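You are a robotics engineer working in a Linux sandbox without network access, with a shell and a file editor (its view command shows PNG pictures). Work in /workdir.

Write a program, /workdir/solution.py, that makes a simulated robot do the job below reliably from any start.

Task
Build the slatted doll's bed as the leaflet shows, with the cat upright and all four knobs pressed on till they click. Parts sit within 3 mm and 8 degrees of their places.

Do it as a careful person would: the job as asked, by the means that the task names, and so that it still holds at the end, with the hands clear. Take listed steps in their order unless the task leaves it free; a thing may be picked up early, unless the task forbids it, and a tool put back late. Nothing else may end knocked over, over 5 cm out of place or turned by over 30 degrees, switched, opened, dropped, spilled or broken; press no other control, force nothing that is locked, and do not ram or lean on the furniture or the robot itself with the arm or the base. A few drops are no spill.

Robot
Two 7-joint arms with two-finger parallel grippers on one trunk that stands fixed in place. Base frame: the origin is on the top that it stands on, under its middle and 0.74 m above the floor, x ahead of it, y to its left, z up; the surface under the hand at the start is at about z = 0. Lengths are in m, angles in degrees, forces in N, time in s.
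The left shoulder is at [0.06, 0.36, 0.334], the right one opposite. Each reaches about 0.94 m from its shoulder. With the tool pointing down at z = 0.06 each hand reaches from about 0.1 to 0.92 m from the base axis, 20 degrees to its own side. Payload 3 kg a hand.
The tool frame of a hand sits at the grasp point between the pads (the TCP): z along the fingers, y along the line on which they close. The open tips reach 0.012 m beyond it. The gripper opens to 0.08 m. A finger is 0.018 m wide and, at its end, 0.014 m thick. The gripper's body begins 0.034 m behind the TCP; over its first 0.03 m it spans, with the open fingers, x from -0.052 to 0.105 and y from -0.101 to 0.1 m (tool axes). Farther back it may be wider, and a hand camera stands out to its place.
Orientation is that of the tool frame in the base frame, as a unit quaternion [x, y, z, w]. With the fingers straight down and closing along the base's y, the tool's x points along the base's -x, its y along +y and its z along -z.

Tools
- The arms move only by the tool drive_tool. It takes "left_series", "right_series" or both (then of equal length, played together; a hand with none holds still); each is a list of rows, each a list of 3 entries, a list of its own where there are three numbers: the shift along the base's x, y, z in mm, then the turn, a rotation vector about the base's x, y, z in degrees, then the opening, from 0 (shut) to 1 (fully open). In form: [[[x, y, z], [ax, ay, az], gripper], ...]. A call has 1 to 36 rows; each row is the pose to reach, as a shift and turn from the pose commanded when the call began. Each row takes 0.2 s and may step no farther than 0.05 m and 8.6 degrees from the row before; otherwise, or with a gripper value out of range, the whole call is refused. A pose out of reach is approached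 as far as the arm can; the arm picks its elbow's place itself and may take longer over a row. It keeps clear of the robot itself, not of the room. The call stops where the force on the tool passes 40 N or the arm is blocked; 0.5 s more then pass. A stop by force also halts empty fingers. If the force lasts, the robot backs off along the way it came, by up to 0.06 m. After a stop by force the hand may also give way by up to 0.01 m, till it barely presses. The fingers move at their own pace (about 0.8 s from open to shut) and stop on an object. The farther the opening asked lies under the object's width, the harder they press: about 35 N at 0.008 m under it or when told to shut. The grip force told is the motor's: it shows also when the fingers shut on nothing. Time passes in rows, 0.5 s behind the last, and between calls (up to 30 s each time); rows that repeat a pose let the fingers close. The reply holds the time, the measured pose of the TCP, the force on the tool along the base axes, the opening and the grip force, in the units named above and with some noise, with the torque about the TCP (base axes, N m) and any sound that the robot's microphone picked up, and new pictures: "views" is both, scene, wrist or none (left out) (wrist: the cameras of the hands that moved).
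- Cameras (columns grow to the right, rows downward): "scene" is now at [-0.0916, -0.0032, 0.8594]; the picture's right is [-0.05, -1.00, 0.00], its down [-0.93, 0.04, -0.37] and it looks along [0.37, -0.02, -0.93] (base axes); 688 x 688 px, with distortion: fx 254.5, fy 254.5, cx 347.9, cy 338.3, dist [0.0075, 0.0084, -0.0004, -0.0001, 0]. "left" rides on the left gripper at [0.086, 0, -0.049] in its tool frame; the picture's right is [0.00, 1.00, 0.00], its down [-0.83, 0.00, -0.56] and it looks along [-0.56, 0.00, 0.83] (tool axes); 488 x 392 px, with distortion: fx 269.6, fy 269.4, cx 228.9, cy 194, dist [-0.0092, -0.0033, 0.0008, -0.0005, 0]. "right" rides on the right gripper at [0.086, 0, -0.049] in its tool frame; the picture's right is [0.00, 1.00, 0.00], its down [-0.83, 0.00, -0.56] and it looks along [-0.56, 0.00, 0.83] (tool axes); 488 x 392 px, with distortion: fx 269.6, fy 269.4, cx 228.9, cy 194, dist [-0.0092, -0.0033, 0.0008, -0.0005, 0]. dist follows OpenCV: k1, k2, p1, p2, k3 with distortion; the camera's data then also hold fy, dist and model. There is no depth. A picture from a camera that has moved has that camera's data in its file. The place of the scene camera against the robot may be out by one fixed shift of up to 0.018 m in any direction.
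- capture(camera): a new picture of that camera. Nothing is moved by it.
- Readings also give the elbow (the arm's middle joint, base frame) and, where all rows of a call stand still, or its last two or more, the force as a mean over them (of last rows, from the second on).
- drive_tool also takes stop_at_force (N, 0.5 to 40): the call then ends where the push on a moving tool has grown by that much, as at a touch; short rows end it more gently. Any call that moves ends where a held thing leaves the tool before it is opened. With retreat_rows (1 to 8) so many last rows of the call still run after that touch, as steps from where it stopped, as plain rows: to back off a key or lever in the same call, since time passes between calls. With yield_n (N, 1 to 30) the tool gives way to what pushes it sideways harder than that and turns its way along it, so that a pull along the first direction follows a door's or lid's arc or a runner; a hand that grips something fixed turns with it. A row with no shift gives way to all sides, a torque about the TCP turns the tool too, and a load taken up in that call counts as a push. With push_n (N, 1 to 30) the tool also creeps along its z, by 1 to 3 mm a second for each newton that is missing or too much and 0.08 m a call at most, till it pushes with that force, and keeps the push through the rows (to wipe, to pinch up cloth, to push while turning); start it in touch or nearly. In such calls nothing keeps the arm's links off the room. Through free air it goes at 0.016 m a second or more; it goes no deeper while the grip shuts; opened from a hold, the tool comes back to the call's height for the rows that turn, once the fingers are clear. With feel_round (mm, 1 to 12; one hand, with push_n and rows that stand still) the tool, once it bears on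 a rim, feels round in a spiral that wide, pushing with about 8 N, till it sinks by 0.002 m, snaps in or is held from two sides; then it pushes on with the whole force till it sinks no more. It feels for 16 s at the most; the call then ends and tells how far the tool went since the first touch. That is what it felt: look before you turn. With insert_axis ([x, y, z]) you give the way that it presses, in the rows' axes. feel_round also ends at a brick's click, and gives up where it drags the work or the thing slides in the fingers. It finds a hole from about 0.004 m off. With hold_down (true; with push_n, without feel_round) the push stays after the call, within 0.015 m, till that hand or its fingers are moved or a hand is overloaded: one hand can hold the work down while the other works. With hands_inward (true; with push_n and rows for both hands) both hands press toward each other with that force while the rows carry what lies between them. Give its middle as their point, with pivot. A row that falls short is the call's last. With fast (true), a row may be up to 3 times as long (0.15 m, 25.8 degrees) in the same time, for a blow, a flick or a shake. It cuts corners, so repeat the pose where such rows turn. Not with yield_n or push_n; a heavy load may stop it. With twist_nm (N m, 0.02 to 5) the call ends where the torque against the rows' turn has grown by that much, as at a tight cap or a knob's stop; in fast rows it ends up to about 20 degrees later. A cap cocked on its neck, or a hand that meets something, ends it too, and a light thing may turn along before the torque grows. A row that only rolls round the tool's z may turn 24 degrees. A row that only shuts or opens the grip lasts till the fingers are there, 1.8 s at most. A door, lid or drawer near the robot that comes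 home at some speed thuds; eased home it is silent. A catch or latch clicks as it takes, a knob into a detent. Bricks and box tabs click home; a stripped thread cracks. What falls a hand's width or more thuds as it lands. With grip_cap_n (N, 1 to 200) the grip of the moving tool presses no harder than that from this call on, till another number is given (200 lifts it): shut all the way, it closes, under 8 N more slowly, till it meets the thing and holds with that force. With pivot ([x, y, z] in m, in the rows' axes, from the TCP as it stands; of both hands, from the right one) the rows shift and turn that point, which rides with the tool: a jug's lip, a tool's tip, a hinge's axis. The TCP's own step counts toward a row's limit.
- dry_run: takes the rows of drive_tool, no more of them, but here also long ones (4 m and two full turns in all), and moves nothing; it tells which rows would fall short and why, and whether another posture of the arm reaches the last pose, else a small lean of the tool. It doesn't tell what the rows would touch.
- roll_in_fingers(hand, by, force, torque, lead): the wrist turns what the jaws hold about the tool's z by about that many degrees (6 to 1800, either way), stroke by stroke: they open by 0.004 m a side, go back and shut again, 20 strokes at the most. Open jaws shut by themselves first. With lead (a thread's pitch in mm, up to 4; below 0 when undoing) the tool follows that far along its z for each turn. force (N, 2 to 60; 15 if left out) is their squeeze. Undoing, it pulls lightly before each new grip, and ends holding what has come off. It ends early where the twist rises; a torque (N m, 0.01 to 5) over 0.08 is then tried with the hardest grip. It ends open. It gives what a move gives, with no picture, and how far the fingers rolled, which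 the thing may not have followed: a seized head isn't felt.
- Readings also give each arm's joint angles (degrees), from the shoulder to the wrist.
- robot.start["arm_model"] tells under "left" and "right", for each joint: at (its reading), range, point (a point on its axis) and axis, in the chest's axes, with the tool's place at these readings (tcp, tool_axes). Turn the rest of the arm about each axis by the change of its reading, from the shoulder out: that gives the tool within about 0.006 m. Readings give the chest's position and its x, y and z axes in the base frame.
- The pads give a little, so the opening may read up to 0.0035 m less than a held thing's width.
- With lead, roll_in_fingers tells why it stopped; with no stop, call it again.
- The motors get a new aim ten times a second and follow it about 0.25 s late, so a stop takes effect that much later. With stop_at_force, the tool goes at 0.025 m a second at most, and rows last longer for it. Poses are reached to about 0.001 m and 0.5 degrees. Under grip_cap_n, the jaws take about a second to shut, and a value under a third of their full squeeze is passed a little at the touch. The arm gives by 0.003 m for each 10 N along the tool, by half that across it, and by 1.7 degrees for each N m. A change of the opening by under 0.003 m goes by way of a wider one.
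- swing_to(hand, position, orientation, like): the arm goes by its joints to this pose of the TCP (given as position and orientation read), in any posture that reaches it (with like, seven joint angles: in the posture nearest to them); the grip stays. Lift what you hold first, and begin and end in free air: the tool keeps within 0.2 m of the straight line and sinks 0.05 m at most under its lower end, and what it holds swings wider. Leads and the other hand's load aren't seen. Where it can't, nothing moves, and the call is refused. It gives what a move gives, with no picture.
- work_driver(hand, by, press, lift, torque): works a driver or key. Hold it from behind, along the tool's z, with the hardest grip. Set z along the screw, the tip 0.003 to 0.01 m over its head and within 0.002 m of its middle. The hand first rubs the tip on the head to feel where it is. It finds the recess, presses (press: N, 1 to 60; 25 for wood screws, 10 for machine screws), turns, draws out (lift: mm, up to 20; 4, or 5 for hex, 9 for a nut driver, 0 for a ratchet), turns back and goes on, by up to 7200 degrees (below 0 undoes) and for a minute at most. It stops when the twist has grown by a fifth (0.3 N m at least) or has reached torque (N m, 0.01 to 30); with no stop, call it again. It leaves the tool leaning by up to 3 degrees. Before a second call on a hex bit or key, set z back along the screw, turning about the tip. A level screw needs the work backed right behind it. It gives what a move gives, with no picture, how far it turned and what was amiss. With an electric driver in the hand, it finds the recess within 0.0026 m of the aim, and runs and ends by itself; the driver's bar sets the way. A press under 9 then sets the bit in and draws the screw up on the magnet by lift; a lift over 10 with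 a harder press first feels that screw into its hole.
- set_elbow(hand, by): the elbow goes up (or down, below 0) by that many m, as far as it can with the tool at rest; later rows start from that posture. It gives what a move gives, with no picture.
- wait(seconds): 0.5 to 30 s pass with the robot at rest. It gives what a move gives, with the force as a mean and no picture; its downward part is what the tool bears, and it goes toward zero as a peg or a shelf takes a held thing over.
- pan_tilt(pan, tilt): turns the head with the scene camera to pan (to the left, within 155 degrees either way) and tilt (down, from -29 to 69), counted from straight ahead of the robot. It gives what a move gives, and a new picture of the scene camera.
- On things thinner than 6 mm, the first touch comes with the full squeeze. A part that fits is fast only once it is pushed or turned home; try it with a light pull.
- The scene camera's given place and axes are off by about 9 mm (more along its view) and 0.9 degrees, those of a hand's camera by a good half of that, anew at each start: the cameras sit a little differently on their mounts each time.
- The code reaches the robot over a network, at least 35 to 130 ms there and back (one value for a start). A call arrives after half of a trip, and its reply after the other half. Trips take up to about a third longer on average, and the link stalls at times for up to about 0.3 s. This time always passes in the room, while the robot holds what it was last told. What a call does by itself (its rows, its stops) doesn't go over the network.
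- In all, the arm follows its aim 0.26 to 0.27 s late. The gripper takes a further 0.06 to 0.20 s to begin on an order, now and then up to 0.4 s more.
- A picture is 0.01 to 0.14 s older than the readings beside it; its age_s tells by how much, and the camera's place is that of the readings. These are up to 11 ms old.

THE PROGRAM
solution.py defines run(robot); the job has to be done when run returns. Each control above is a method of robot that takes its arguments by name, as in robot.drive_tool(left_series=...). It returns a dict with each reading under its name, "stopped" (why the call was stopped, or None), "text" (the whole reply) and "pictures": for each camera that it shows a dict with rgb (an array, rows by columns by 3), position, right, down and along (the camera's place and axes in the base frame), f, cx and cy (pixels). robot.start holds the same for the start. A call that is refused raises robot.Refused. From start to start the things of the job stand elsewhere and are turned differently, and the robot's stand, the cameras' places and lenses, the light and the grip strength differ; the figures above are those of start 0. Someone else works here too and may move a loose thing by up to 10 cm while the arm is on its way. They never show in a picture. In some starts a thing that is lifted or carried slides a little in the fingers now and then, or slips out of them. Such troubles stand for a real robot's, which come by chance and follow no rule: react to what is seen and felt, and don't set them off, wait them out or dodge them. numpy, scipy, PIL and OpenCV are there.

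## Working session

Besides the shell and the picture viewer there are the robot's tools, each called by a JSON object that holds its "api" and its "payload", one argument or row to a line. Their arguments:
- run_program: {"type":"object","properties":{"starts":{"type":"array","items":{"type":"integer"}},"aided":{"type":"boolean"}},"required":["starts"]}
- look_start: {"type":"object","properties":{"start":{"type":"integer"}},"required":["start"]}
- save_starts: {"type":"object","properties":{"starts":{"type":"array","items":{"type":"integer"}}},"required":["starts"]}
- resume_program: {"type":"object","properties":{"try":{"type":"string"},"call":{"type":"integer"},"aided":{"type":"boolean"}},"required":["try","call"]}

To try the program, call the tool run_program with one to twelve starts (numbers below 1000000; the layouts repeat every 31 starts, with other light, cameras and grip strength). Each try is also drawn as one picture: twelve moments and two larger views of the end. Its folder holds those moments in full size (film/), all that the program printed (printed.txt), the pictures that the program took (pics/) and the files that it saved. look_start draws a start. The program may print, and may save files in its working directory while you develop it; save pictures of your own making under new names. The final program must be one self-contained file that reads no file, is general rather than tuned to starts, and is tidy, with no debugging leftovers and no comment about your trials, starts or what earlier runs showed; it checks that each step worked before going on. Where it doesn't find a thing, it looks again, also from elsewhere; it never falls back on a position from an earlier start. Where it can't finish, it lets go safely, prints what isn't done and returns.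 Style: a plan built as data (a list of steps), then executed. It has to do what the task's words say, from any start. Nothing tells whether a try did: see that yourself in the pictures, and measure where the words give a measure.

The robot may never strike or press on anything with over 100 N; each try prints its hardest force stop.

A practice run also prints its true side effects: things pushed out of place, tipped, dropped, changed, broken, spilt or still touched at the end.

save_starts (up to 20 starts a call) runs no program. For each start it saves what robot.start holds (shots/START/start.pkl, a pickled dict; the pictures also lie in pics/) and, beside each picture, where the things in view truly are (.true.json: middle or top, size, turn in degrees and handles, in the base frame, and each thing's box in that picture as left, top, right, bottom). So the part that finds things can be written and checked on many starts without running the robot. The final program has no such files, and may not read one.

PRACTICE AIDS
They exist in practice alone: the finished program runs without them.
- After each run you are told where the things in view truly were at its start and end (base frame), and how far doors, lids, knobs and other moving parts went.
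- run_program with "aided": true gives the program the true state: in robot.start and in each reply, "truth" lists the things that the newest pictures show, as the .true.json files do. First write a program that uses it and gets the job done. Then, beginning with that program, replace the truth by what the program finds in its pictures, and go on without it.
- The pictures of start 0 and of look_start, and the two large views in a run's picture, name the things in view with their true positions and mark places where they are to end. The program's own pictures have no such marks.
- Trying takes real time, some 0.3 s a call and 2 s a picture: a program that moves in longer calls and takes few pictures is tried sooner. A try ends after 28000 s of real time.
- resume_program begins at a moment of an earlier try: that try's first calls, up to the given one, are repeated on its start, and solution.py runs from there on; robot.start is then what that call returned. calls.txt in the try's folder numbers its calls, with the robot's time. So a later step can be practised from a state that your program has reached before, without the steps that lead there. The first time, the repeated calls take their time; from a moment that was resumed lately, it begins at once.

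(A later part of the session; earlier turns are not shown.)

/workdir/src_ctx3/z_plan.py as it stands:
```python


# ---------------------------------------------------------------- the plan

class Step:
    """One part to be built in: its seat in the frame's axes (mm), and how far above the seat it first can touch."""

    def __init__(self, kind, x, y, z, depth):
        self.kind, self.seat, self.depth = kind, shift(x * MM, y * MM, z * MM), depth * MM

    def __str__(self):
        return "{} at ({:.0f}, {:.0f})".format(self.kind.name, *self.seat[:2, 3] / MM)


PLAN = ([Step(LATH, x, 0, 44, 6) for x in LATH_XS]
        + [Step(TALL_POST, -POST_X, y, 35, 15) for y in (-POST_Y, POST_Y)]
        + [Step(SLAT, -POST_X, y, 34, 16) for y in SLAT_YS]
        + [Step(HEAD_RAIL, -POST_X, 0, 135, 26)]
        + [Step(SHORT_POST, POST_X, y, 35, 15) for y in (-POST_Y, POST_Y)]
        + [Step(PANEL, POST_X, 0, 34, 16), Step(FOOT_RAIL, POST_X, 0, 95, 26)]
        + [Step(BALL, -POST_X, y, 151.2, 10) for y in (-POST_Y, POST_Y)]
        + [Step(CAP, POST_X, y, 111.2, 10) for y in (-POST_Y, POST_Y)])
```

```bash
cd /workdir && cat src/h_calibrate.py src/i_find.py src/j_bench.py
```

```text
# ---------------------------------------------------------------- calibrating the cameras on the bed frame

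MOUNT_SPREAD = [0.003, 0.003, 0.006, 0.007, 0.007, 0.007]
LEVEL_SPREAD = [0.004, 0.004, 0.05]


def on_level(at, values):
    """A pose slid over the level by two values and turned about its own upright by a third."""
    return shift(*values[:2]) @ pose(at[:3, 3], axes_about(2, values[2]) @ at[:3, :3])


def sight_frame(view, frame, blockers):
    """Where the frame seems to be in one picture, for a camera that may sit a centimetre off; and how sure that is."""
    away, score = unit(frame[:3, 3] - view.camera[:3, 3]), 0.0
    for depths, reach, turn_reach in ((np.arange(-3, 4) * 0.007, 0.02, 2.0), (np.arange(-2, 3) * 0.002, 0.003, 0.6)):
        frame, score = max((search([view], FRAME.shape, shift(*away * depth) @ frame, blockers, reach, turn_reach)
                            for depth in depths), key=lambda found: found[1])
    return frame, score


def calibrate(views, frame, blockers):
    """Finds how the cameras sit on their mounts, and the frame's pose, from pictures of the frame."""
    sightings = []
    for view in views:
        if len(visible_edges(view, FRAME.shape, frame, blockers, 12.0)[0]) > 25:
            seen_at, score = sight_frame(view, frame, blockers)
            points = visible_edges(view, FRAME.shape, seen_at, blockers, 12.0)[0]
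            if score > 0.3:
                sightings.append((view, points, view.project(apply(seen_at, points))))
    cameras = list(dict.fromkeys(view.source for view, _, _ in sightings))
    if not cameras:
        return frame, 0.0
    spread = np.array(LEVEL_SPREAD + MOUNT_SPREAD * len(cameras))
    guess = np.zeros(len(spread))

    def model(values):
        errors = dict(zip(cameras, (guess + values)[3:].reshape(-1, 6)))
        return [(view, view.nominal @ twist(errors[view.source]), FRAME.shape, on_level(frame, guess + values), blockers)
                for view, _, _ in sightings]

    def misses(scaled):
        return np.concatenate([scaled * 3] + [
            (view.project(apply(at, points), camera) - pixels).ravel()
            for (view, camera, _, at, _), (_, points, pixels) in zip(model(scaled * spread), sightings)])

    guess = spread * least_squares(misses, guess, loss="soft_l1").x
    values, covariance, agreement = fit(model, spread, (3.0, 2.0, 1.5, 1.5))
    for camera, error in zip(cameras, (guess + values)[3:].reshape(-1, 6)):
        camera.mount_error = error
    return on_level(frame, guess + values), agreement


# ---------------------------------------------------------------- finding things in pictures

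CELL = 0.0025
WHOLE_TABLE = np.array([[-0.1, -0.85], [0.75, 1.1]])
LIKELY, SURE = 0.42, 0.62


def overhead(views, paint, height, region, blockers):
    """A map of a level: how much of the paint the pictures show at each cell, and how many of them show the cell."""
    xs, ys = (np.arange(low, high, CELL) for low, high in region.T)
    votes, count = np.zeros((2, len(xs), len(ys)), np.float32)
    corners = np.stack(np.meshgrid(region[0, 0] + CELL * (np.arange(len(xs) // 4 + 1) * 4 + 1.5),
                                   region[0, 1] + CELL * (np.arange(len(ys) // 4 + 1) * 4 + 1.5), height,
                                   indexing="ij"), -1)[:, :, 0]
    for view in views:
        pixels = cv2.resize(np.float32(view.project(corners)), None, fx=4, fy=4)[:len(xs), :len(ys)]
        shown = cv2.remap(view.uncovered(blockers), pixels, None, cv2.INTER_LINEAR)
        votes += shown * sample(likeness(view.colours, paint), pixels)
        count += shown
    return votes, count


def footprint(shape, at):
    """A mask of the cells that a shape covers from above, about its middle."""
    size = int(shape.radius / CELL) + 5
    mask = np.zeros((2 * size + 1,) * 2, np.uint8)
    pieces = shape.hulls or np.split(shape.corners, len(shape.boxes))
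    for piece in pieces:
        cells = ((piece - shape.middle) @ at[:2, :3].T / CELL + size)[:, ::-1]
        cv2.fillConvexPoly(mask, cv2.convexHull((cells * 16).astype(np.int32)), 1, shift=4)
    return mask


def proposals(views, kind, rest, region, blockers, most):
    """The poses, in one way of resting, at which patches of the kind's paint have its outline: a list for each."""
    middle = apply(rest, kind.shape.middle)
    votes, count = overhead(views, kind.paint, middle[2] + 0.2 * (middle[2] - rest_height(kind, rest)), region, blockers)
    share = votes / (count + 0.6)
    lever = np.linalg.norm((apply(rest, kind.shape.corners) - middle)[:, :2], axis=1).max()
    period = 360 / kind.alike if abs(rest[2, 2]) > 0.9 else 360
    yaws = np.arange(0, period, min(30.0, np.degrees(0.011 / lever)))
    best, best_yaw = np.zeros((2,) + share.shape, np.float32)
    for yaw in yaws:
        mask = footprint(kind.shape, turn("z", yaw) @ rest)
        inner = cv2.erode(mask, np.ones((2, 2))) if mask.sum() > 60 else mask
        ring = cv2.dilate(mask, np.ones((7, 7))) - cv2.dilate(mask, np.ones((3, 3)))
        match = cv2.filter2D(share, -1, np.float32(inner / inner.sum() - 0.8 * ring / ring.sum()))
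        best_yaw[match > best] = yaw
        best = np.maximum(best, match)
    cells = np.argwhere((best == ndimage.maximum_filter(best, 9)) & (best > max(0.15, 0.25 * best.max())))
    cells = sorted(cells, key=lambda cell: -best[tuple(cell)])[:most]
    flips = (0, 180) if period > 180 else (0,)
    return [[shift(*region[0] + CELL * cell) @ turn("z", best_yaw[tuple(cell)] + flip) @ shift(*-middle[:2]) @ rest
             for flip in flips] for cell in cells]


def rest_height(kind, at):
    return apply(at, np.concatenate(kind.shape.hulls or [kind.shape.corners]))[:, 2].min()


def paint_share(views, kind, at, blockers):
    """How much of a thing that the pictures can show has its paint, and how many pictures' worth they show."""
    cores = kind.shape.cores
    sizes = cores.half.prod(1)
    random = np.random.default_rng(0)
    which = random.choice(len(cores), 60, p=sizes / sizes.sum())
    points = apply(at, cores.where[which, :3, 3] + random.uniform(-1, 1, (60, 3)) * np.maximum(cores.half[which] - 0.002, 0))
    shares = [np.zeros(0)]
    for view in views:
        pixels = view.project(points)
        shown = view.inside(pixels) & ~hidden(points, view.camera[:3, 3], view.body + blockers)
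        shares.append(likeness(sample(view.colours, pixels[None])[0], kind.paint)[shown])
    shares = np.concatenate(shares)
    return float(shares.sum() / (len(shares) + 3)), len(shares) / len(points)


def best_views(views, kind, at, blockers, most=4):
    """The pictures that show most of a thing's edges, for its size in them."""
    worth = [len(visible_edges(view, kind.shape, at, blockers, 4.0)[0]) for view in views]
    return [views[k] for k in np.argsort(worth)[::-1][:most] if worth[k] >= 4]


def follow(views, kind, at, blockers, reach=0.006, turn_reach=6.0):
    """Fixes a resting thing that is about at a pose. Gives its pose and how well the pictures bear it out (0 to 1)."""
    views = best_views(views, kind, at, blockers)
    if not views:
        return at, 0.0
    turns = turn_reach > 0 and (kind.alike < ROUND or abs(at[2, 2]) < 0.9)
    at = search(views, kind.shape, at, blockers, reach, turn_reach * turns)[0]
    spread = np.multiply(LEVEL_SPREAD, [1, 1, max(turns, 1e-3)])
    values, _, agreement = fit(lambda v: [(view, view.camera, kind.shape, on_level(at, v), blockers) for view in views], spread)
    at = on_level(at, values)
    painted, shown = paint_share(views, kind, at, blockers)
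    outline = search(views, kind.shape, at, blockers, 0.0)[1]
    print('   ', kind.name, at[:2, 3].round(3), round(at[2, 2], 1), 'agree %.2f outline %.2f paint %.2f shown %.1f' % (agreement, outline, painted, shown)) if VERBOSE > 1 else 0  #DEV
    return at, (agreement + outline) / 2 * min(1.0, 0.3 + painted) * min(1.0, 0.65 + shown / 4)


def track_frame(views, at, blockers):
    """The frame's pose from close by, where it was last seen or a few millimetres off; and how sure that is."""
    def fitted(start, reaches):
        values, _, agreement = fit(lambda v: [(view, view.camera, FRAME.shape, on_level(start, v), blockers)
                                              for view in views], [0.002, 0.002, 0.005], reaches)
        return on_level(start, values), agreement

    found = fitted(at, (4.0, 2.5, 1.5))
    if found[1] < 0.8:
        slid = search(views, FRAME.shape, at, blockers, 0.009, 4.0)[0]
        found = max(found, fitted(slid, (3.0, 2.0, 1.5)), key=lambda item: item[1])
    return found


def find(views, kind, blockers, region=WHOLE_TABLE, wanted=1, least=LIKELY):
    """The likeliest poses of so many things of a kind, as (score, pose)."""
    found = []
    for rest in kind.rests:
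        for guesses in proposals(views, kind, rest, region, blockers, wanted + 4):
            for guess in guesses:
                lever = np.linalg.norm(np.ptp(apply(guess, kind.shape.corners)[:, :2], axis=0)) / 2
                at, score = follow(views, kind, guess, blockers, 0.006, min(45.0, np.degrees(0.014 / lever)))
                found = distinct(kind, found + [(score, at)])
            if sum(score > SURE for score, _ in found) >= wanted:
                return found[:wanted]
    return [(score, at) for score, at in found[:wanted] if score > least]


def distinct(kind, found):
    """The surest first, and none that takes the room of a surer one."""
    kept, cores = [], kind.shape.cores
    for score, at in sorted(found, key=lambda item: -item[0]):
        if all(gaps(cores.moved(at), cores.moved(other)).min() > -0.002 for _, other in kept):
            kept.append((score, at))
    return kept


def find_leaflets(views):
    """The leaflets that stand along the far side of the table."""
    def best(at, *reaches):
        some = best_views(views, LEAFLET, at, Boxes(), 4)
        return search(some, LEAFLET.shape, at, Boxes(), *reaches, doubt=100) if some else (at, 0.0)

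    def apart_from(found, distance):
        kept = []
        for at, score in sorted(found, key=lambda item: -item[1]):
            if all(np.abs(at[:2, 3] - other[:2, 3]).max() > distance for other, _ in kept):
                kept.append((at, score))
        return kept

    rough = [best(shift(x, y), 0.055, 5.0, 0.007) for x in (0.47, 0.56, 0.65) for y in np.arange(-0.9, 1.0, 0.1)]
    exact = [best(at, 0.014, 2.0, 0.002) for at, _ in apart_from(rough, 0.015)[:12]]
    print('leaflets', [(at[:2, 3].round(3).tolist(), round(score, 2)) for at, score in apart_from(exact, 0.015)[:6]]) if VERBOSE else 0  #DEV
    return [at for at, score in apart_from(exact, 0.4) if score > 0.25]


def find_clutter(views, known):
    """Boxes over whatever else lies on the table: low ones over narrow patches, tall ones over wide patches."""
    region = np.array([[0.0, WHOLE_TABLE[0, 1]], [0.7, WHOLE_TABLE[1, 1]]])
    votes, count = overhead(views, "table", 0.015, region, known.grown(0.002))
    mask = cv2.morphologyEx(np.uint8((votes < 0.25 * count) & (count > 0.9)), cv2.MORPH_OPEN, np.ones((3, 3)))
    labels, count = ndimage.label(mask)
    inset = ndimage.distance_transform_edt(mask) * CELL
    patches, boxes = [np.argwhere(labels == k + 1) for k in range(count)], Boxes()
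    while patches:
        cells = patches.pop()
        middle, size, angle = cv2.minAreaRect(np.float32(cells))
        if len(cells) < 0.7 * size[0] * size[1] and min(size) * CELL > 0.03:
            along = cells[:, np.ptp(cells, axis=0).argmax()]
            patches += [cells[along <= along.mean()], cells[along > along.mean()]]
            continue
        height = 0.17 if inset[tuple(cells.T)].max() > 0.025 else 0.032
        at = shift(*region[0] + CELL * np.array(middle), height / 2) @ turn("z", angle)
        is_shadow = gaps(Boxes(at, (0, 0, height / 2)), known)[0] < 0.018 and min(size) * CELL < 0.025
        if not is_shadow:
            boxes += Boxes(at, ((size[0] + 1) * CELL / 2, (size[1] + 1) * CELL / 2, height / 2))
    return boxes


# ---------------------------------------------------------------- what is known of the work top

KIT = {PANEL: 1, TALL_POST: 2, SLAT: 4, HEAD_RAIL: 1, LATH: 5, FOOT_RAIL: 1, SHORT_POST: 2, CAP: 2, BALL: 2}


class Thing:
    """A thing at a pose. One that stands in a socket of the holder can't be turned much against it."""

    def __init__(self, kind, at, in_holder=False):
        self.kind, self.at, self.in_holder = kind, at, in_holder
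        self.is_free = self.is_askew = False

    def followed(self, views, blockers, reach):
        """Its pose as the pictures show it, if it is still about where it was, and how well they bear that out."""
        return follow(views, self.kind, self.at, blockers, reach, 0.0 if self.in_holder and self.kind is not PANEL else 4.0)

    @property
    def boxes(self):
        return self.kind.shape.boxes.moved(self.at)

    @property
    def middle(self):
        return apply(self.at, self.kind.shape.middle)


class Bench:
    """The frame with the parts built into it (posed in its axes), the loose parts, and all else on the table."""

    def __init__(self):
        self.frame, self.holder, self.leaflets = None, None, []
        self.built, self.loose, self.clutter, self.bounds = [], [], Boxes(), Boxes()

    def known(self, *left_out):
        def boxes(things):
            return joined(thing.boxes for thing in things if thing and thing not in left_out)

        standing = boxes([self.frame, self.holder] + self.leaflets + self.loose)
        return standing + boxes(self.built).moved(self.frame.at) if self.frame else standing

    def obstacles(self, *left_out):
        return self.known(*left_out) + self.clutter + self.bounds

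    def parts(self, kind):
        return [part for part in self.loose if part.kind is kind]

    def open_seats(self, step):
        return [seat for seat in step.seats if all(part.at is not seat for part in self.built)]

    def lacking(self, kind):
        return KIT[kind] - sum(part.kind is kind for part in self.built + self.loose)

    def find_holder(self, views):
        """The holder is taken the way round in which its sockets hold the most."""
        def filled(at):
            return sum(paint_share(views, kind, at @ socket, Boxes())[0] for kind in SOCKETS for socket in SOCKETS[kind])

        guesses = sum(proposals(views, HOLDER, HOLDER.rests[0], WHOLE_TABLE, self.known(), 3), [])
        if guesses:
            at = max(guesses, key=filled)
            content = joined(kind.shape.boxes.moved(at @ socket) for kind in SOCKETS for socket in SOCKETS[kind])
            at, score = follow(views, HOLDER, at, self.known() + content, 0.012, 5.0)
            print('holder', round(score, 2), round(filled(at), 1)) if VERBOSE else 0  #DEV
            self.holder = Thing(HOLDER, at) if score > 0.3 else None

    def find_in_holder(self, views):
        expected = [Thing(kind, self.holder.at @ socket, True) for kind in SOCKETS for socket in SOCKETS[kind]]
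        for part in expected:
            others = self.known() + joined(other.boxes for other in expected if other is not part)
            if self.lacking(part.kind) and all(np.linalg.norm(part.middle - o.middle) > 0.02 for o in self.loose):
                at, score = part.followed(views, others, 0.003)
                print(part.kind.name, round(score, 2), (at - part.at)[:2, 3] * 1e3) if VERBOSE else 0  #DEV
                if score > LIKELY:
                    self.loose.append(Thing(part.kind, at, True))

    def find_loose(self, views, kind, region=WHOLE_TABLE):
        """Adds the parts of a kind that are lacking, as far as the pictures show them."""
        if self.lacking(kind):
            found = find(views, kind, self.known(), region, self.lacking(kind))
            print(kind.name, [(round(float(s), 2), round(a[2, 2])) for s, a in found]) if VERBOSE else 0  #DEV
            self.loose += [Thing(kind, at) for _, at in found]

    def update(self, views, region):
        """Brings up to date whatever these pictures show, and looks in a region for the parts that are lacking."""
        for thing in [self.frame, self.holder] + self.loose:
            others = self.known(thing)
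            if thing and paint_share(views, thing.kind, thing.at, others)[1] > 0.7:
                at, score = thing.followed(views, others, 0.004)
                if score > LIKELY:
                    thing.at = at
                elif thing in self.loose:
                    self.loose.remove(thing)
                else:
                    self.find_again(views, thing, region)
        for kind in KIT:
            self.find_loose(views, kind, region)
        self.clutter = self.clutter[gaps(self.clutter, joined(part.boxes for part in self.loose)) > 0]

    def find_again(self, views, thing, region):
        """Finds the frame or the holder after it was moved, taking it that it wasn't turned end for end."""
        others = joined(other.boxes for other in self.leaflets + self.loose)
        for _, at in find(views, thing.kind, others, region, least=0.3):
            thing.at = at if (at[:2, 0] @ thing.at[:2, 0]) > 0 else at @ turn("z", 180)
            if thing is self.holder:
                self.find_in_holder(views)

    def take_stock(self, views):
        self.leaflets = [Thing(LEAFLET, at) for at in find_leaflets(views)]
        self.find_holder(views)
        if self.holder:
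            self.find_in_holder(views)
        for kind in KIT:
            self.find_loose(views, kind)
        parts = joined(part.boxes for part in self.loose + [self.frame])
        self.leaflets = [leaflet for leaflet in self.leaflets if gaps(leaflet.boxes, parts).min() > -0.01]
        self.clutter = find_clutter(views, self.known())
```

```bash
cd /workdir && cat src/k_grasp.py src/l_eyes.py src/m_route.py
```

```text
# ---------------------------------------------------------------- choosing grips

HOLDS = {LATH: ((0, 0), (0, 2)), SLAT: ((0, 0), (0, 1)), PANEL: ((0, 0), (0, 2)), TALL_POST: ((1, 0),),
         SHORT_POST: ((1, 0),), HEAD_RAIL: ((0, 0), (0, 2)), FOOT_RAIL: ((0, 0), (0, 2)), BALL: ((1, 0),), CAP: ((0, 0),)}
ROUND_CONTACT = {BALL: box((-13, -2, 19), (13, 2, 23)), CAP: box((-12, -2, 0), (12, 2, 14.2))}
STEEPEST_LEAN = 66.0
FINGER_GAPS = (0.008, 0.005, 0.003, 0.0017)


class Grips:
    """Ways to hold a part: the tool's poses in its axes, the widths between the pads, and how poor each hold is."""

    def __init__(self, tools, widths, costs):
        self.tools, self.widths, self.costs = np.reshape(tools, (-1, 4, 4)), np.atleast_1d(widths), np.atleast_1d(costs)

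    def __getitem__(self, index):
        return Grips(self.tools[index], self.widths[index], self.costs[index])


def face_grips(kind, piece, axis):
    """The grips that close on one piece of a part along one of its axes."""
    contact = ROUND_CONTACT.get(kind, kind.shape.boxes[piece])
    middle, half, plane = contact.where[0, :3, 3], contact.half[0], [k for k in range(3) if k != axis]
    lines = []
    for k in range(3):
        step = np.clip(half[k] / 6, 0.0015, 0.008)
        count = int((half[k] + 0.006) / step) if k in plane else 0
        lines.append(np.arange(-count, count + 1) * step)
    spots = np.stack(np.meshgrid(*lines), -1).reshape(-1, 3)
    closing, first = np.eye(3)[axis], -np.eye(3)[plane[1]]
    tools, overlaps, offsets = [], [], []
    for spin in axes_about(axis, np.radians(np.arange(0, 360, 15))):
        axes = spin @ np.array([np.cross(closing, first), closing, first]).T
        pad = (PAD - PAD_MIDDLE) @ axes.T
        touch = np.clip((half[plane] - np.abs(spots[:, None, plane] + pad[:, plane])) / MM + 0.5, 0, 1).prod(2)
        tools += [pose(middle + spot - axes @ PAD_MIDDLE, axes) for spot in spots]
        overlaps.append(touch.sum(1))
        offsets.append(np.linalg.norm(touch @ pad, axis=1) / np.maximum(touch.sum(1), 1))
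    tools, overlap, offset = np.array(tools), np.concatenate(overlaps), np.concatenate(offsets)
    share = overlap / overlap.max()
    keep = share > 0.36
    keep[keep] = gaps(PALM.moved(tools[keep]), kind.shape.boxes, 0.004).reshape(-1, len(PALM)).min(1) > 0.002
    aside = np.linalg.norm((tools[:, :3, 3] + tools[:, :3, :3] @ PAD_MIDDLE)[:, :2], axis=1)
    costs = 5 * (1 - share) ** 2 + 40 * np.maximum(0, 0.52 - share) + (offset / 0.008) ** 2 + aside / 0.01 + 2.0 * (axis != 0)
    return Grips(tools[keep], np.full(keep.sum(), 2 * half[axis]), costs[keep])


@functools.cache
def grips_of(kind):
    faces = [face_grips(kind, piece, axis) for piece, axis in HOLDS[kind]]
    return Grips(*(np.concatenate([getattr(face, name) for face in faces]) for name in ("tools", "widths", "costs")))


class Stance:
    """How an arm meets a part at a pose: the tool's pose, the grip, the jaws' opening, and the posture above."""

    def __init__(self, hand, at, tool, grip, width, opening, above, rise):
        self.hand, self.at, self.tool, self.grip, self.width = hand, at, tool, grip, width
        self.opening, self.above, self.rise = opening, above, rise


class Site:
    """A pose at which one arm is to take up or set down a part, and what each grip costs there.

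    The costs start as low guesses, one for each grip, each turn that leaves the part alike and each cant: an angle
    by which the closing pads roll a lying part about its length. They are made exact as they come into question.
    """

    def __init__(self, arm, kind, at, grips, least_rise, ease, banned=(), cants=(0,)):
        self.arm, self.kind, self.grips, self.least_rise, self.ease = arm, kind, grips, least_rise, ease
        length, middle = "xyz"[np.ptp(kind.shape.corners, axis=0).argmax()], shift(*kind.shape.middle)
        rolls = np.array([middle @ turn(length, cant) @ inverse(middle) for cant in cants] * kind.alike)
        self.turns = np.array([at @ turn("z", 360 * k / kind.alike) for k in range(kind.alike) for _ in cants])
        self.tools = self.turns @ rolls @ grips.tools[:, None]
        self.top = apply(at, kind.shape.corners)[:, 2].max()
        self.costs = np.full(self.tools.shape[:2], np.inf)
        self.openings, self.stances = np.zeros(self.costs.shape), {}
        lean = np.degrees(np.arccos(np.clip(-self.tools[..., 2, 2], -1, 1)))
        slope = np.abs(self.tools[..., 2, :3])
        lowest = self.tools[..., 2, 3] - slope @ [0.009, 0.02, 0.012] - slope[..., 1] * grips.widths[:, None] / 2
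        usable = (lean < STEEPEST_LEAN) & (slope[..., 1] < 0.18) & (lowest > 0.0012)
        usable &= from_shoulder(arm.hand, self.tools) > LEAST_REACH
        extra = (lean / 25) ** 2 + 12 * slope[..., 1] + np.maximum(0, CROWDED - from_shoulder(OTHER[arm.hand], self.tools)) / 0.015
        self.family = np.full(self.costs.shape, -1)
        keys = np.concatenate([self.tools[usable][:, :3, 1:3].reshape(-1, 6) * 20, self.tools[usable][:, :3, 3] / 0.06
                               - apply(at, kind.shape.middle) / 0.06], 1)
        self.family[usable] = np.unique(keys.round().astype(int), axis=0, return_inverse=True)[1].ravel()
        self.efforts = np.full(self.family.max() + 1, np.inf)
        for k in range(len(self.efforts)):
            members = self.family == k
            tool = self.tools[members][(grips.costs[:, None] + 0 * lean)[members].argmin()]
            if not any(distance < 0.05 and angle < 8 for distance, angle in (apart(tool, other) for other in banned)):
                self.efforts[k] = strain(postures(arm.hand, tool, 6.0)).min(initial=np.inf)
                self.costs[members] = self.efforts[k] + extra[members]

    def rises(self, tools):
        return np.maximum(self.least_rise, self.top + 0.03 - tools[..., 2, 3])

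    def check_room(self, cells):
        """Finds the widest opening that is free on the way down, for several grips at once."""
        tools, widths = self.tools[cells], self.grips.widths[cells[0]]
        sweep = np.repeat(tools[:, None], 4, 1)
        sweep[..., 2, 3] += self.rises(tools)[:, None] * [0, 0.2, 0.55, 1]
        around = self.arm.things[self.arm.things.where[:, 2, 3] > -0.1]

        def room(boxes, others, poses=sweep):
            return gaps(boxes.moved(poses), others, 0.013).reshape(len(poses), -1).min(1)

        free = np.minimum(room(PALM + WRIST.grown(0.005), self.arm.things) - 0.002,
                          room(PALM + WRIST, self.arm.body) - BODY_MARGIN + 0.004)
        best = np.full(len(tools), -1.0)
        for gap, width in itertools.product(FINGER_GAPS, np.unique(widths)):
            some = (widths == width) & (free > 0) & (best < min(gap, self.ease)) & (width + 2 * gap <= 0.08)
            if some.any():
                fingers = finger_boxes(width + 2 * gap)
                least = np.minimum(np.minimum(room(fingers, around + self.arm.body, sweep[some]), gap), free[some])
                better = np.nonzero(some)[0][least > best[some]]
                self.openings[cells[0][better], cells[1][better]] = width + 2 * gap
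                best[some] = np.maximum(best[some], least)
        self.costs[cells] += np.where(best > 0.2 * self.ease, 4 * np.maximum(0, 1 - best / self.ease) ** 2, np.inf)

    def check_arm(self, cell):
        """Finds the arm's postures for one grip. Their strain counts for the grips that are much the same, too."""
        tool, rise, family = self.tools[cell], float(self.rises(self.tools[cell])), self.family[cell]
        joints = self.arm.posture(tool, limit=22.0)[0]
        column = None if joints is None else self.arm.column(tool, joints, (0, 0, rise))
        more = np.inf if column is None else max(0, strain(np.array(column)).max() - self.efforts[family])
        self.costs[self.family == family] += more
        self.efforts[family] += more
        if column is not None:
            self.stances[cell] = Stance(self.arm.hand, self.turns[cell[1]], tool, self.grips.tools[cell[0]],
                                        self.grips.widths[cell[0]], self.openings[cell], column[-1], rise)


def best_stances(sites, limit=30.0, extra=0.0):
    """The cost of the best grip that serves at all these sites, and its stance at each; or no stances."""
    grips = sites[0].grips
    while True:
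        totals = grips.costs + extra + sum(site.costs.min(1) for site in sites)
        order = np.argsort(totals)[:min(40, (totals < limit).sum())]
        if not len(order):
            return np.inf, None
        cells = [(int(order[0]), int(site.costs[order[0]].argmin())) for site in sites]
        rough = next((site for site, cell in zip(sites, cells) if not site.openings[cell]), None)
        unsure = next(((site, cell) for site, cell in zip(sites, cells) if cell not in site.stances), None)
        if rough:
            turns = rough.costs[order].argmin(1)
            new = rough.openings[order, turns] == 0
            rough.check_room((order[new], turns[new]))
        elif unsure:
            unsure[0].check_arm(unsure[1])
        else:
            return float(totals[order[0]]), [site.stances[cell] for site, cell in zip(sites, cells)]


# ---------------------------------------------------------------- moving about and looking

SURVEY = {"left": ((0.37, 0.1, 0, 15), (0.37, 0.4, 0, 15), (0.37, 0.7, 0, 15),
                   (0.28, 0.85, 180, 22), (0.28, 0.55, 180, 22), (0.28, 0.25, 180, 22)),
          "right": ((0.37, -0.5, 0, 15), (0.37, -0.2, 0, 15),
                    (0.28, -0.05, 180, 22), (0.28, -0.35, 180, 22), (0.28, -0.62, 180, 22))}
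UNSEEN = box((-400, -2000, 0), (1200, 2000, 150)) + box((500, -2000, 0), (1200, 2000, 290))


class Mover:
    """Takes the arms about among what is known, one at a time, and looks at things."""

    def __init__(self, robot):
        self.rig, self.bench = Rig(robot), Bench()
        self.held, self.random = dict.fromkeys(HANDS), np.random.default_rng(0)
        self.bench.clutter = UNSEEN

    def load(self, hand):
        return self.held[hand].boxes if self.held[hand] else Boxes()

    def arm(self, hand):
        other = OTHER[hand]
        return Arm(hand, self.bench.obstacles(), self.rig.boxes(other) + self.load(other).moved(self.rig.tool(other)),
                   self.rig.width(hand), self.load(hand))

    def lone_arm(self, hand):
        """The arm as it will stand once the other is parked."""
        return Arm(hand, self.bench.obstacles(), parked_boxes(OTHER[hand]), self.rig.width(hand), self.load(hand))

    def is_parked(self, hand):
        return np.abs(self.rig.joints(hand) - PARKED).max() < 8

    def travel(self, hand, joints, tool=None):
        """Goes to a posture on a free way; where the robot refuses one way, on another."""
        rig, refusals = self.rig, 0
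        tool = tool_pose(hand, joints) if tool is None else tool
        for _ in range(14):
            way = self.arm(hand).way(rig.joints(hand), joints, self.random, refusals % 2) if refusals < 4 else None
            if way is None:
                break
            try:
                if all(rig.swing(hand, posture) for posture in way[:-1]):
                    rig.swing(hand, joints, tool)
            except Refusal:
                note(" refused", end="")  #DEV
                refusals += 1
            distance, angle = apart(rig.tool(hand), tool)
            if distance < 0.006 and angle < 2:
                return
        raise Trouble(f"there is no free way for the {hand} arm")

    def park(self, hand):
        if not self.is_parked(hand):
            self.travel(hand, PARKED)

    def look(self, hand, target, distance, azimuths, lean=15.0):
        """A picture of a point from about such a place, or from the next best that the arm gets to; or None."""
        arm, options = self.lone_arm(hand), []
        for azimuth, turned, leaned, farther in itertools.product(
                np.atleast_1d(azimuths), (0, 25, -25, 50, -50), (0, 12, -12, 25, -25), (0, 0.05, 0.11)):
            tool = camera_pose(target, distance + farther, azimuth + turned, lean + leaned)
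            options.append((abs(turned) / 15 + abs(leaned) / 10 + farther / 0.03, tool))
        costs, tools = (np.array(values) for values in zip(*options))
        free = (np.minimum(*arm.hand_room(tools)) > 0.018) & (from_shoulder(OTHER[hand], tools) > CROWDED)
        blockers = arm.foreign + PEDESTALS + self.bench.known()[gaps(self.bench.known(), Boxes(shift(*target), (0, 0, 0))) > 0.004]
        ranked = []
        for cost, tool in sorted(zip(costs[free], tools[free]), key=lambda item: item[0]):
            if len(ranked) >= 4 and cost > sorted(item[0] for item in ranked)[1]:
                break
            joints, effort = arm.posture(tool, limit=7.0)
            if joints is not None and not hidden(np.array([target]), (tool @ MOUNT)[:3, 3], blockers)[0]:
                ranked.append((cost + effort + np.abs(joints - self.rig.joints(hand)).max() / 90, joints))
        for _, joints in sorted(ranked, key=lambda item: item[0])[:4]:
            try:
                self.park(OTHER[hand])
                self.travel(hand, joints)
                return self.rig.view(hand)
            except Dropped:
                raise
            except Trouble as trouble:
                note("  look:", trouble)  #DEV
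                continue
        return None

    def survey(self):
        """Looks the whole table over, calibrates both cameras on the frame, and takes stock of the parts."""
        rig, bench = self.rig, self.bench
        for hand in HANDS:
            rig.slide(hand, (0, 0, max(0.001, 0.37 - rig.tool(hand)[2, 3])), 0.04)
        views = [self.look(hand, (x, y, 0), 0.42 / np.cos(np.radians(lean)), azimuth, lean)
                 for hand in HANDS for x, y, azimuth, lean in SURVEY[hand]]
        views = [view for view in views if view]
        found = find(views, FRAME, Boxes(), least=0.2)
        if not found:
            raise Trouble("the frame is nowhere to be seen")
        frame = calibrate(views, found[0][1], Boxes())[0]
        middle = apply(frame, (0, 0, FRAME_TOP * MM))
        close = [self.look(hand, middle, distance, azimuth, lean) for hand in HANDS[::-1]
                 for azimuth, distance, lean in ((0, 0.25, 12), (90, 0.21, 28), (180, 0.25, 12), (270, 0.21, 28))]
        views += [view for view in close if view]
        frame = calibrate(views, frame, Boxes())[0]
        frame = max((track_frame(views[-6:], at, Boxes()) for at in (frame, frame @ turn("z", 180))),
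                    key=lambda found: found[1])[0]
        frame, agreement = calibrate(views, frame, Boxes())
        note("calibrated", round(agreement, 2), sum(view is not None for view in close), rig.reading["t"])  #DEV
        bench.frame = Thing(FRAME, frame)
        bench.take_stock(views)

    def review(self, hand, point, distance=0.3):
        """Looks at the surroundings of a point from opposite sides, and brings what is known of them up to date."""
        point, views = np.array([point[0], point[1], 0.0]), []
        for eye in (hand, OTHER[hand]):
            for azimuth in (0, 180, 90, 270):
                if len(views) < 2:
                    views += filter(None, [self.look(eye, point, distance, azimuth)])
        if views:
            self.bench.update(views, point[:2] + np.array([[-1], [1]]) * 0.9 * distance)


# ---------------------------------------------------------------- which part goes where next, and by which hand

HOVER = 0.014
AT_REST, IN_SEAT = 0.004, 0.0015
COST_LIMIT = 40.0
CANTS = (0, -4, 4, -8, 8)


class Move:
    """A part's way in one hand: from a stance at it to a stance at a seat, or at a resting place on the table."""

    def __init__(self, cost, part, source, target, seat=None):
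        self.cost, self.part, self.source, self.target, self.seat = cost, part, source, target, seat


def cost_of(move):
    return move.cost if move else COST_LIMIT + 20


class Router:
    """Plans moves on the bench as it is at one moment, each for one arm while the other is parked."""

    def __init__(self, bench, banned):
        self.bench, self.banned, self.sites = bench, banned, {}

    def after(self, steps, *kept):
        """The router for the bench as it will be once these steps are done, but for some parts kept loose."""
        bench, kinds = copy.copy(self.bench), [step.kind for step in steps]
        bench.built = bench.built + [Thing(step.kind, seat) for step in steps for seat in self.bench.open_seats(step)]
        bench.loose = [part for part in bench.loose if part.kind not in kinds or part in kept]
        return Router(bench, self.banned)

    def site(self, key, hand, kind, at, rise, ease, left_out, grips, cants=(0,)):
        if (key, hand, grips) not in self.sites:
            arm = Arm(hand, self.bench.obstacles(*left_out), parked_boxes(OTHER[hand]))
            self.sites[key, hand, grips] = Site(arm, kind, at, grips or grips_of(kind), rise, ease, self.banned[hand], cants)
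        return self.sites[key, hand, grips]

    def at_rest(self, hand, part, *left_out, grips=None):
        is_low = part in self.bench.loose and part.middle[2] < 0.012 and part.kind.alike < ROUND
        return self.site(part, hand, part.kind, part.at, 0.04, AT_REST, (part,) + left_out, grips, CANTS if is_low else (0,))

    def at_seat(self, hand, step, seat, grips=None):
        there = [part for part in self.bench.built if part.at is seat]
        return self.site(id(seat), hand, step.kind, self.bench.frame.at @ seat, step.depth + HOVER, IN_SEAT, there, grips)

    def can_take(self, part):
        return any(best_stances([self.at_rest(hand, part)], COST_LIMIT / 2)[1] for hand in HANDS)

    def straight(self, step, part, seats, *left_out):
        """The cheapest move that takes a part straight to one of these seats, or None."""
        best = None
        for hand, seat in itertools.product(HANDS, seats):
            cost, stances = best_stances([self.at_rest(hand, part, *left_out), self.at_seat(hand, step, seat)],
                                         min(COST_LIMIT, cost_of(best)))
            best = Move(cost, part, *stances, seat) if stances else best
        return best

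    def resting_places(self, part, most=10):
        """Poses on the table that have much room round them and lie well for both arms, the best first."""
        kind, found = part.kind, []
        grid = np.array([shift(x, y) for x in np.arange(0.14, 0.58, 0.025) for y in np.arange(-0.6, 0.75, 0.025)])
        around = self.bench.obstacles(part) + MAST + PEDESTALS
        tall = around[around.where[:, 2, 3] + around.half[:, 2] > 0.035].grown(0.025)
        for (number, rest), yaw in itertools.product(enumerate(kind.rests), range(0, 360, 45)):
            if yaw < 360 / kind.alike or abs(rest[2, 2]) < 0.9:
                poses = grid @ turn("z", yaw) @ shift(*-apply(rest, kind.shape.middle)[:2]) @ rest
                room = gaps(kind.shape.boxes.moved(poses), around + tall, 0.05).reshape(len(poses), -1).min(1)
                costs = np.linalg.norm(grid[:, :2, 3] - [0.36, 0], axis=1) - 10 * room + 0.25 * number
                found += list(zip(costs[room > 0.015], poses[room > 0.015]))
        kept = []
        for _, at in sorted(found, key=lambda item: item[0]):
            if all(distance > 0.1 or angle > 30 for distance, angle in (apart(at, other) for other in kept)):
                kept.append(at)
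                if len(kept) == most * len(kind.rests):
                    break
        return [Thing(kind, at) for at in kept]

    def relay(self, step, part, later):
        """The cheapest move of a part to a resting place from which, by that later router, it gets to a seat."""
        hands = [hand for hand in HANDS if best_stances([self.at_rest(hand, part)], COST_LIMIT)[1]]
        moves = []
        for place in self.resting_places(part) if hands else ():
            for hand in hands:
                cost, stances = best_stances([self.at_rest(hand, part), self.at_rest(hand, place, part)], COST_LIMIT)
                onward = stances and later.straight(step, place, self.bench.open_seats(step), part)
                moves += [Move(cost + onward.cost, part, *stances)] if onward else []
            if len(moves) >= 4:
                break
        return min(moves, key=cost_of, default=None)

    def rescue(self, steps):
        """A move that takes a part for a later one of these steps away from where the bed would shut it in."""
        for number, step in enumerate(steps):
            for part in self.bench.parts(step.kind) if number else ():
                if gaps(part.boxes, self.bench.frame.boxes, 0.2).min() < 0.13 and not part.is_free:
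                    later = self.after(steps[:number])
                    part.is_free = later.can_take(part)
                    move = None if part.is_free else self.relay(step, part, later)
                    if move:
                        return move
        return None

    def next_move(self, step):
        """The next move for a step. Parts and seats that would be harder to get at later on come first."""
        parts, seats, full = self.bench.parts(step.kind), self.bench.open_seats(step), self.after([step])
        moves = [move for move in (self.straight(step, part, seats) for part in parts) if move]
        if len(seats) > 1 and moves:
            part = min(moves, key=lambda move: 1.2 * move.cost - cost_of(full.straight(step, move.part, seats))).part
            moves = [move for move in (self.straight(step, part, [seat]) for seat in seats) if move]
            moves = [min(moves, key=lambda move: move.cost - 0.8 * min(
                [COST_LIMIT] + [best_stances([full.at_seat(hand, step, move.seat)])[0] for hand in HANDS]))]
        if not moves or moves[0].cost > COST_LIMIT / 2:
            for part in [move.part for move in moves] or parts:
                move = self.relay(step, part, self)
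                moves += [Move(move.cost + 5, part, move.source, move.target)] if move else []
        return min(moves, key=cost_of, default=None)

    def onward(self, hand, held, width, step):
        """The move for a part that is in the hand: to a seat of this step, if there is one, or else to the table."""
        grips, moves = Grips(inverse(held.at), width, 0.0), []
        for seat in self.bench.open_seats(step) if step else ():
            cost, stances = best_stances([self.at_seat(hand, step, seat, grips)], COST_LIMIT)
            moves += [Move(cost, held, None, stances[0], seat)] if stances else []
        for place in () if moves else self.resting_places(held):
            cost, stances = best_stances([self.at_rest(hand, place, grips=grips)], COST_LIMIT)
            moves += [Move(cost + len(moves) / 2, held, None, stances[0])] if stances else []
        return min(moves, key=cost_of, default=None)
```

```bash
cd /workdir && cat src/n_build.py src/z_plan.py; cat tmp/dev_log.py; cat tmp/g3.py; cat tmp/g4.py
```

```text
# ---------------------------------------------------------------- taking parts up and building them in

DOWNWARD = np.array([0.0, 0.0, -1.0])


class Misplaced(Trouble):
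    """Something near a point is not as it was last seen."""

    def __init__(self, words, point):
        super().__init__(words)
        self.point = point


def squared(at, grip):
    """A part's pose in the tool's axes after the pads have centred it and turned it square to them."""
    closing = at[:3, :3] @ grip[:3, 1]
    pad = apply(at @ grip, PAD_MIDDLE)
    square = Rotation.align_vectors([(0, 1, 0)], [closing])[0].as_matrix()
    return shift(pad[0], 0, pad[2]) @ pose(axes=square) @ shift(*-pad) @ at


class Builder(Mover):
    """Carries out the moves that the router plans."""

    def __init__(self, robot):
        super().__init__(robot)
        self.banned, self.active = {hand: [] for hand in HANDS}, HANDS[0]

    def go_above(self, stance):
        self.park(OTHER[stance.hand])
        try:
            self.travel(stance.hand, stance.above, shift(z=stance.rise) @ stance.tool)
        except Dropped:
            raise
        except Trouble:
            self.banned[stance.hand].append(stance.tool)
            raise

    def locate(self, view, part):
        at, score = part.followed([view], self.bench.known(part), 0.005)
        note(" seen %.2f" % score, (at - part.at)[:2, 3].round(4) / MM, end="")  #DEV
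        if score < 0.33:
            self.bench.loose.remove(part)
            raise Misplaced(f"a {part.kind.name} is not where it was", part.middle)
        part.at = at

    def aim_at(self, part, stance):
        """Looks at a part from the side and from above, and gives the tool's pose for gripping it."""
        hand, closing = stance.hand, stance.tool[:3, 1]
        across, hold = unit(np.cross(closing, UP)), inverse(part.at) @ stance.tool
        azimuth = np.degrees(np.arctan2(closing[1], closing[0]))
        side = self.look(hand, part.middle, 0.11 + 0.7 * part.kind.shape.radius, (azimuth, azimuth + 180), 30.0)
        if side:
            self.locate(side, part)
        from_side = part.at
        self.go_above(stance)
        self.locate(self.rig.view(hand), part)
        doubt = across @ (from_side - part.at)[:3, 3]
        if side and abs(doubt) < 0.004:
            part.at = shift(*across * doubt) @ part.at
        return part.at @ hold

    def take(self, part, stance):
        """Grips a part and lifts it."""
        rig, hand, alike = self.rig, stance.hand, inverse(part.at) @ stance.at
        if not 0 <= rig.jaws[hand] - stance.opening < 0.001:
            rig.set_jaws(hand, stance.opening)
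        tool = self.aim_at(part, stance)
        rig.place_tool(hand, shift(z=stance.rise) @ tool)
        try:
            stopped = rig.slide(hand, tool[:3, 3] - rig.tool(hand)[:3, 3], 0.005, stop_at_force=8)
            if apart(rig.tool(hand), tool)[0] > 0.003:
                self.banned[hand].append(tool)
                raise Misplaced(f"the hand did not get down to a {part.kind.name} ({stopped})", part.middle)
            rig.set_jaws(hand, 0)
            note(" w%.1f" % ((rig.width(hand) - stance.width) / MM), stopped or "", end="")  #DEV
            if not -0.0036 < rig.width(hand) - stance.width < 0.002:
                raise Misplaced(f"the fingers did not close on a {part.kind.name}", part.middle)
            in_hand = squared(inverse(rig.tool(hand)) @ part.at @ alike, stance.grip)
            if part.in_holder:
                self.draw_out(hand, tool)
        except Misplaced:
            rig.set_jaws(hand, stance.opening)
            rig.slide(hand, (0, 0, tool[2, 3] + stance.rise - rig.tool(hand)[2, 3]))
            raise
        self.bench.loose.remove(part)
        self.held[hand], rig.holding[hand] = Thing(part.kind, in_hand), rig.width(hand)
        rig.view(hand)  #DEV
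        rig.slide(hand, (0, 0, tool[2, 3] + stance.rise - rig.tool(hand)[2, 3]))

    def draw_out(self, hand, tool):
        """Draws a part out of its socket, unless the holder comes along."""
        rig = self.rig
        rig.rows(hand, np.outer(np.minimum(np.arange(1, 11), 6), (0, 0, 0.0026)))
        note(" Fz", rig.force(hand)[2], end="")  #DEV
        if rig.force(hand)[2] < -2.2:
            rig.slide(hand, (0, 0, tool[2, 3] - rig.tool(hand)[2, 3]), 0.002, stop_at_force=8)
            raise Misplaced("a part sticks in the holder", self.bench.holder.middle)

    def sight(self, hand):
        """Measures the frame from where the hand hovers over it."""
        bench, view = self.bench, self.rig.view(hand)
        at, score = track_frame([view], bench.frame.at, bench.known(bench.frame) + self.load(hand).moved(view.tool))
        note(" | frame %.2f" % score, ((at - bench.frame.at)[:2, 3] / MM).round(1), round(apart(at, bench.frame.at)[1], 2), end="")  #DEV
        if score < 0.55:
            raise Misplaced("the frame is not where it was", bench.frame.middle)
        bench.frame.at = at

    def insert(self, hand, step, turned):
        """Lowers the held part into its seat, feeling for the way in where it lands beside it. Tells if it went in."""
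        rig, held = self.rig, self.held[hand]
        self.sight(hand)
        seat = self.bench.frame.at @ turned

        def height():
            return (rig.tool(hand) @ held.at)[2, 3] - seat[2, 3]

        rig.place_tool(hand, shift(z=step.depth + 0.008) @ seat @ inverse(held.at))
        rig.slide(hand, DOWNWARD * (height() + 0.002), 0.001, stop_at_force=4)
        note(" >", ((rig.tool(hand) @ held.at - seat)[:3, 3] / MM).round(1), end="")  #DEV
        for reach in (3, 5):
            if height() > step.sure:
                t = rig.reading["t"]  #DEV
                rig.rows(hand, np.zeros((3, 3)), push_n=4, feel_round=reach, insert_axis=DOWNWARD.tolist())
                note(" feel", round(rig.reading["t"] - t), ((rig.tool(hand) @ held.at - seat)[:3, 3] / MM).round(1), end="")  #DEV
        if height() < step.likely:
            return True
        rig.slide(hand, (0, 0, step.depth + HOVER - height()), 0.004)
        return False

    def press_on(self, hand):
        rig = self.rig
        z = rig.tool(hand)[2, 3]  #DEV
        for force in (6, 10, 15, 22, 30):
            rig.rows(hand, np.zeros((8, 3)), push_n=force)
            note(" press", force, round((rig.tool(hand)[2, 3] - z) / MM, 1), rig.force(hand)[2], rig.reading["stopped"], [line for line in rig.reading["text"].splitlines() if "heard" in line], end="")  #DEV
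            if rig.heard("click"):
                return

    def let_go(self, stance, at):
        """Opens the jaws on a part that rests at a pose, and draws the hand up clear of it."""
        rig, hand = self.rig, stance.hand
        top = apply(at, self.held[hand].kind.shape.corners)[:, 2].max()
        self.held[hand] = None
        rig.set_jaws(hand, stance.opening)
        rig.slide(hand, (0, 0, max(0.02, top + 0.032 - rig.tool(hand)[2, 3])))

    def set_down(self, stance):
        """Lowers the held part till it touches the table."""
        rig, hand = self.rig, stance.hand
        held = self.held[hand]
        self.go_above(stance)
        rig.slide(hand, DOWNWARD * (stance.rise - 0.012))
        rig.slide(hand, DOWNWARD * 0.018, 0.001, stop_at_force=3)
        note(" down", ((rig.tool(hand) @ held.at - stance.at)[:3, 3] / MM).round(1), end="")  #DEV
        self.let_go(stance, stance.at)
        self.bench.loose.append(Thing(held.kind, stance.at))

    def deliver(self, move, step):
        """Takes the held part to where a move ends. One that won't go into its seat is put down, to be taken anew."""
        bench, stance = self.bench, move.target
        hand = stance.hand
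        if move.seat is None:
            return self.set_down(stance)
        turned = inverse(bench.frame.at) @ stance.at
        self.go_above(stance)
        if not (self.insert(hand, step, turned) or self.insert(hand, step, turned)):
            self.held[hand].is_askew = True
            raise Trouble(f"a {step.kind.name} would not go in")
        if step.clicks:
            self.press_on(hand)
        self.let_go(stance, bench.frame.at @ turned)
        bench.built.append(Thing(step.kind, move.seat))

    def advance(self, steps):
        """Makes one move for the first of the steps that are left."""
        router, step, hand = Router(self.bench, self.banned), steps[0], self.active
        held = self.held[hand]
        if held:
            move = router.onward(hand, held, self.rig.width(hand), step if held.kind is step.kind and not held.is_askew else None)
        else:
            move = router.rescue(steps) or router.next_move(step)
        if move is None:
            raise Trouble(f"no hand can bring a {step.kind.name} to its seat")
        note("\n" + move.part.kind.name, "rest" if move.seat is None else (move.seat[:2, 3] / MM).round(), move.target.hand[0], round(self.rig.reading["t"]), "c%.1f" % move.cost, end="")  #DEV
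        if not held:
            self.active = move.source.hand
            self.take(move.part, move.source)
        self.deliver(move, step)

    def check(self, step):
        bench = self.bench
        middle = np.mean([apply(bench.frame.at @ seat, step.kind.shape.middle) for seat in step.seats], 0)
        yaw = yaw_of(bench.frame.at)
        for hand in (self.active, OTHER[self.active]):
            view = self.look(hand, middle, 0.2, (yaw, yaw + 180), 45.0)
            if view:
                break
        else:
            return note("\n no check view")
        at, score = track_frame([view], bench.frame.at, bench.known(bench.frame))
        note("\n CHECK frame %.2f" % score, end="")
        bench.frame.at = at if score > 0.55 else bench.frame.at
        for part in bench.built:
            if part.kind is step.kind:
                at = bench.frame.at @ part.at @ shift(*part.kind.shape.middle)
                values, _, agreement = fit(lambda v: [(view, view.camera, step.kind.shape, at @ twist(v) @ shift(*-part.kind.shape.middle), bench.known(part))], [0.0005, 0.001, 0.003, 0.03, 0.005, 0.005], (6, 3, 1.5))
                note(" | %.2f" % agreement, (values[:3] / MM).round(1), np.degrees(values[3:]).round(1), end="")

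    def carry_out(self, steps):
        """Does the first of the steps that are left, trying again after whatever goes wrong on the way."""
        rig, step, failures = self.rig, steps[0], 0
        while self.bench.open_seats(step):
            try:
                self.advance(steps)
                continue
            except Dropped:
                note("\n DROPPED", rig.reading["t"], rig.tool(self.active)[:3, 3].round(3), rig.reading["stopped"])  #DEV
                self.held[self.active] = None
                rig.set_jaws(self.active, 0.04)
                self.review(self.active, rig.tool(self.active)[:3, 3], 0.36)
            except Misplaced as trouble:
                note("\n !", trouble)  #DEV
                self.review(self.active, trouble.point)
            except Trouble as trouble:
                note("\n !", trouble)  #DEV
            failures += 1
            if failures > 4:
                raise Trouble("it went wrong too often")
        self.check(step)


# ---------------------------------------------------------------- the plan

class Step:
    """A step of the leaflet: parts of one kind and their seats in the frame's axes. Heights above the seat: at which
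    a part can first touch, under which it is likely to be in, and under which it surely is. All are given in mm."""

    def __init__(self, name, kind, xs, ys, z, heights, clicks=False):
        self.name, self.kind, self.clicks = name, kind, clicks
        self.depth, self.likely, self.sure = np.multiply(heights, MM)
        self.seats = [shift(x * MM, y * MM, z * MM) for x in xs for y in ys]


HEAD, FOOT, MIDDLE, SIDES = [-POST_X], [POST_X], [0], [-POST_Y, POST_Y]
PLAN = [
    Step("lay the laths in the frame", LATH, LATH_XS, MIDDLE, 44, (6, 3.5, 0.7)),
    Step("stand the tall posts at the head", TALL_POST, HEAD, SIDES, 35, (15, 9, 6)),
    Step("stand the slats between them", SLAT, HEAD, SLAT_YS, 34, (16, 9, 6)),
    Step("put the head rail on", HEAD_RAIL, HEAD, MIDDLE, 135, (26, 4.5, 1)),
    Step("stand the short posts at the foot", SHORT_POST, FOOT, SIDES, 35, (15, 9, 6)),
    Step("stand the cat panel between them", PANEL, FOOT, MIDDLE, 34, (16, 9, 3)),
    Step("put the foot rail on", FOOT_RAIL, FOOT, MIDDLE, 95, (26, 4.5, 1)),
    Step("press the ball knobs on at the head", BALL, HEAD, SIDES, 151.2, (10, 7.5, 6.5), clicks=True),
    Step("press the flat knobs on at the foot", CAP, FOOT, SIDES, 111.2, (10, 7.5, 6.5), clicks=True),
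]


# ---- dev logging
import pickle as _pickle, time as _time
class _Log:
    def __init__(self, robot):
        self._r = robot; self.start = robot.start; self.Refused = robot.Refused
        self._f = open('log.pkl', 'wb'); self._n = 0
        _pickle.dump(('start', {}, robot.start), self._f); self._f.flush()
    def __getattr__(self, name):
        fn = getattr(self._r, name)
        def call(**kw):
            try:
                out = fn(**kw)
            except self.Refused as e:
                _pickle.dump((name, kw, {'refused': str(e)}), self._f); self._f.flush()
                raise
            self._n += 1
            _pickle.dump((name, kw, out), self._f); self._f.flush()
            return out
        return call
_run = run
def run(robot):
    return _run(_Log(robot))
from g1 import *
def flip(st): return '!' if abs(st.above[4])>105 else ''
for s in map(int,sys.argv[1:]):
    B=bench(s); ban={h:[] for h in HANDS}; t=time.time(); line=''
    for k,step in enumerate(PLAN):
        line+=' |'; n=0
        while B.open_seats(step):
            R=Router(B,ban); m=R.rescue(PLAN[k:]); tag='S:'+m.part.kind.name[:4] if m else ''
            m=m or R.next_move(step); n+=1
            if m is None or n>12:
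                ps=B.parts(step.kind); seats=B.open_seats(step)
                line+=' X(%s pick%d seat%d)'%(ps and ps[0].middle[:2].round(2).tolist(),any(R.can_take(p) for p in ps),any(best_stances([R.at_seat(h,step,x)])[1] is not None for h in HANDS for x in seats))
                if ps: B.loose.remove(ps[0])
                B.built.append(Thing(step.kind,seats[0])); continue
            B.loose.remove(m.part)
            if m.seat is None: B.loose.append(Thing(m.part.kind,m.target.at)); tag=tag or 'R:'
            else: B.built.append(Thing(step.kind,m.seat))
            l=(lean(m.source),lean(m.target))
            line+=' %s%s%.0f'%(tag,m.source.hand[0],m.cost)+('/%d,%d'%l if max(l)>31 else '')+('c' if abs(m.source.tool[2,1])>.04 else '')+flip(m.source)+flip(m.target)
    print(s,line,'t',round(time.time()-t),flush=True)
from g1 import *
def plan_view(B,marks,sc=640,lab=''):
    im=np.full((int(.66*sc),int(1.25*sc),3),255,'u1')
    def poly(bx,c,t=1):
        for w,h in zip(bx.where,bx.half+bx.skin[:,None]):
            p=apply(w,CORNERS*h); cv2.polylines(im,[cv2.convexHull(np.int32(np.c_[.68-p[:,1],.6-p[:,0]]*sc))],True,c,t)
    poly(B.known(),(0,0,0)); poly(B.clutter,(200,120,0)); poly(MAST+PEDESTALS,(180,180,180))
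    for p,c in marks: poly(p.boxes,c,2)
    f=apply(B.frame.at,(.117,0,0)); cv2.putText(im,'F',tuple(np.int32([(.68-f[1])*sc-5,(.6-f[0])*sc+5])),0,.5,(0,120,0),2)
    cv2.putText(im,lab,(5,25),0,.8,(0,0,255),2)
    return im
if __name__=='__main__':
  ims=[]
  for s in map(int,sys.argv[2:]):
    R=router(s); B=R.bench; marks=[]
    for k,step in enumerate(PLAN):
        for p in B.parts(step.kind):
            if step.kind in (LATH,SHORT_POST,PANEL,BALL,CAP):
                now=R.can_take(p); L=R.after(PLAN[:k+1],p); late=L.can_take(p) if step.kind is LATH else R.after(PLAN[:k]).can_take(p)
                if not(now and late): marks.append((p,(0,0,255) if not now and not late else (0,160,255) if now else (255,0,255)))
    ims.append(plan_view(B,marks,lab=str(s)))
  while len(ims)%2: ims.append(ims[0]*0)
  cv2.imwrite(sys.argv[1],np.vstack([np.hstack(ims[i:i+2]) for i in range(0,len(ims),2)]))
```

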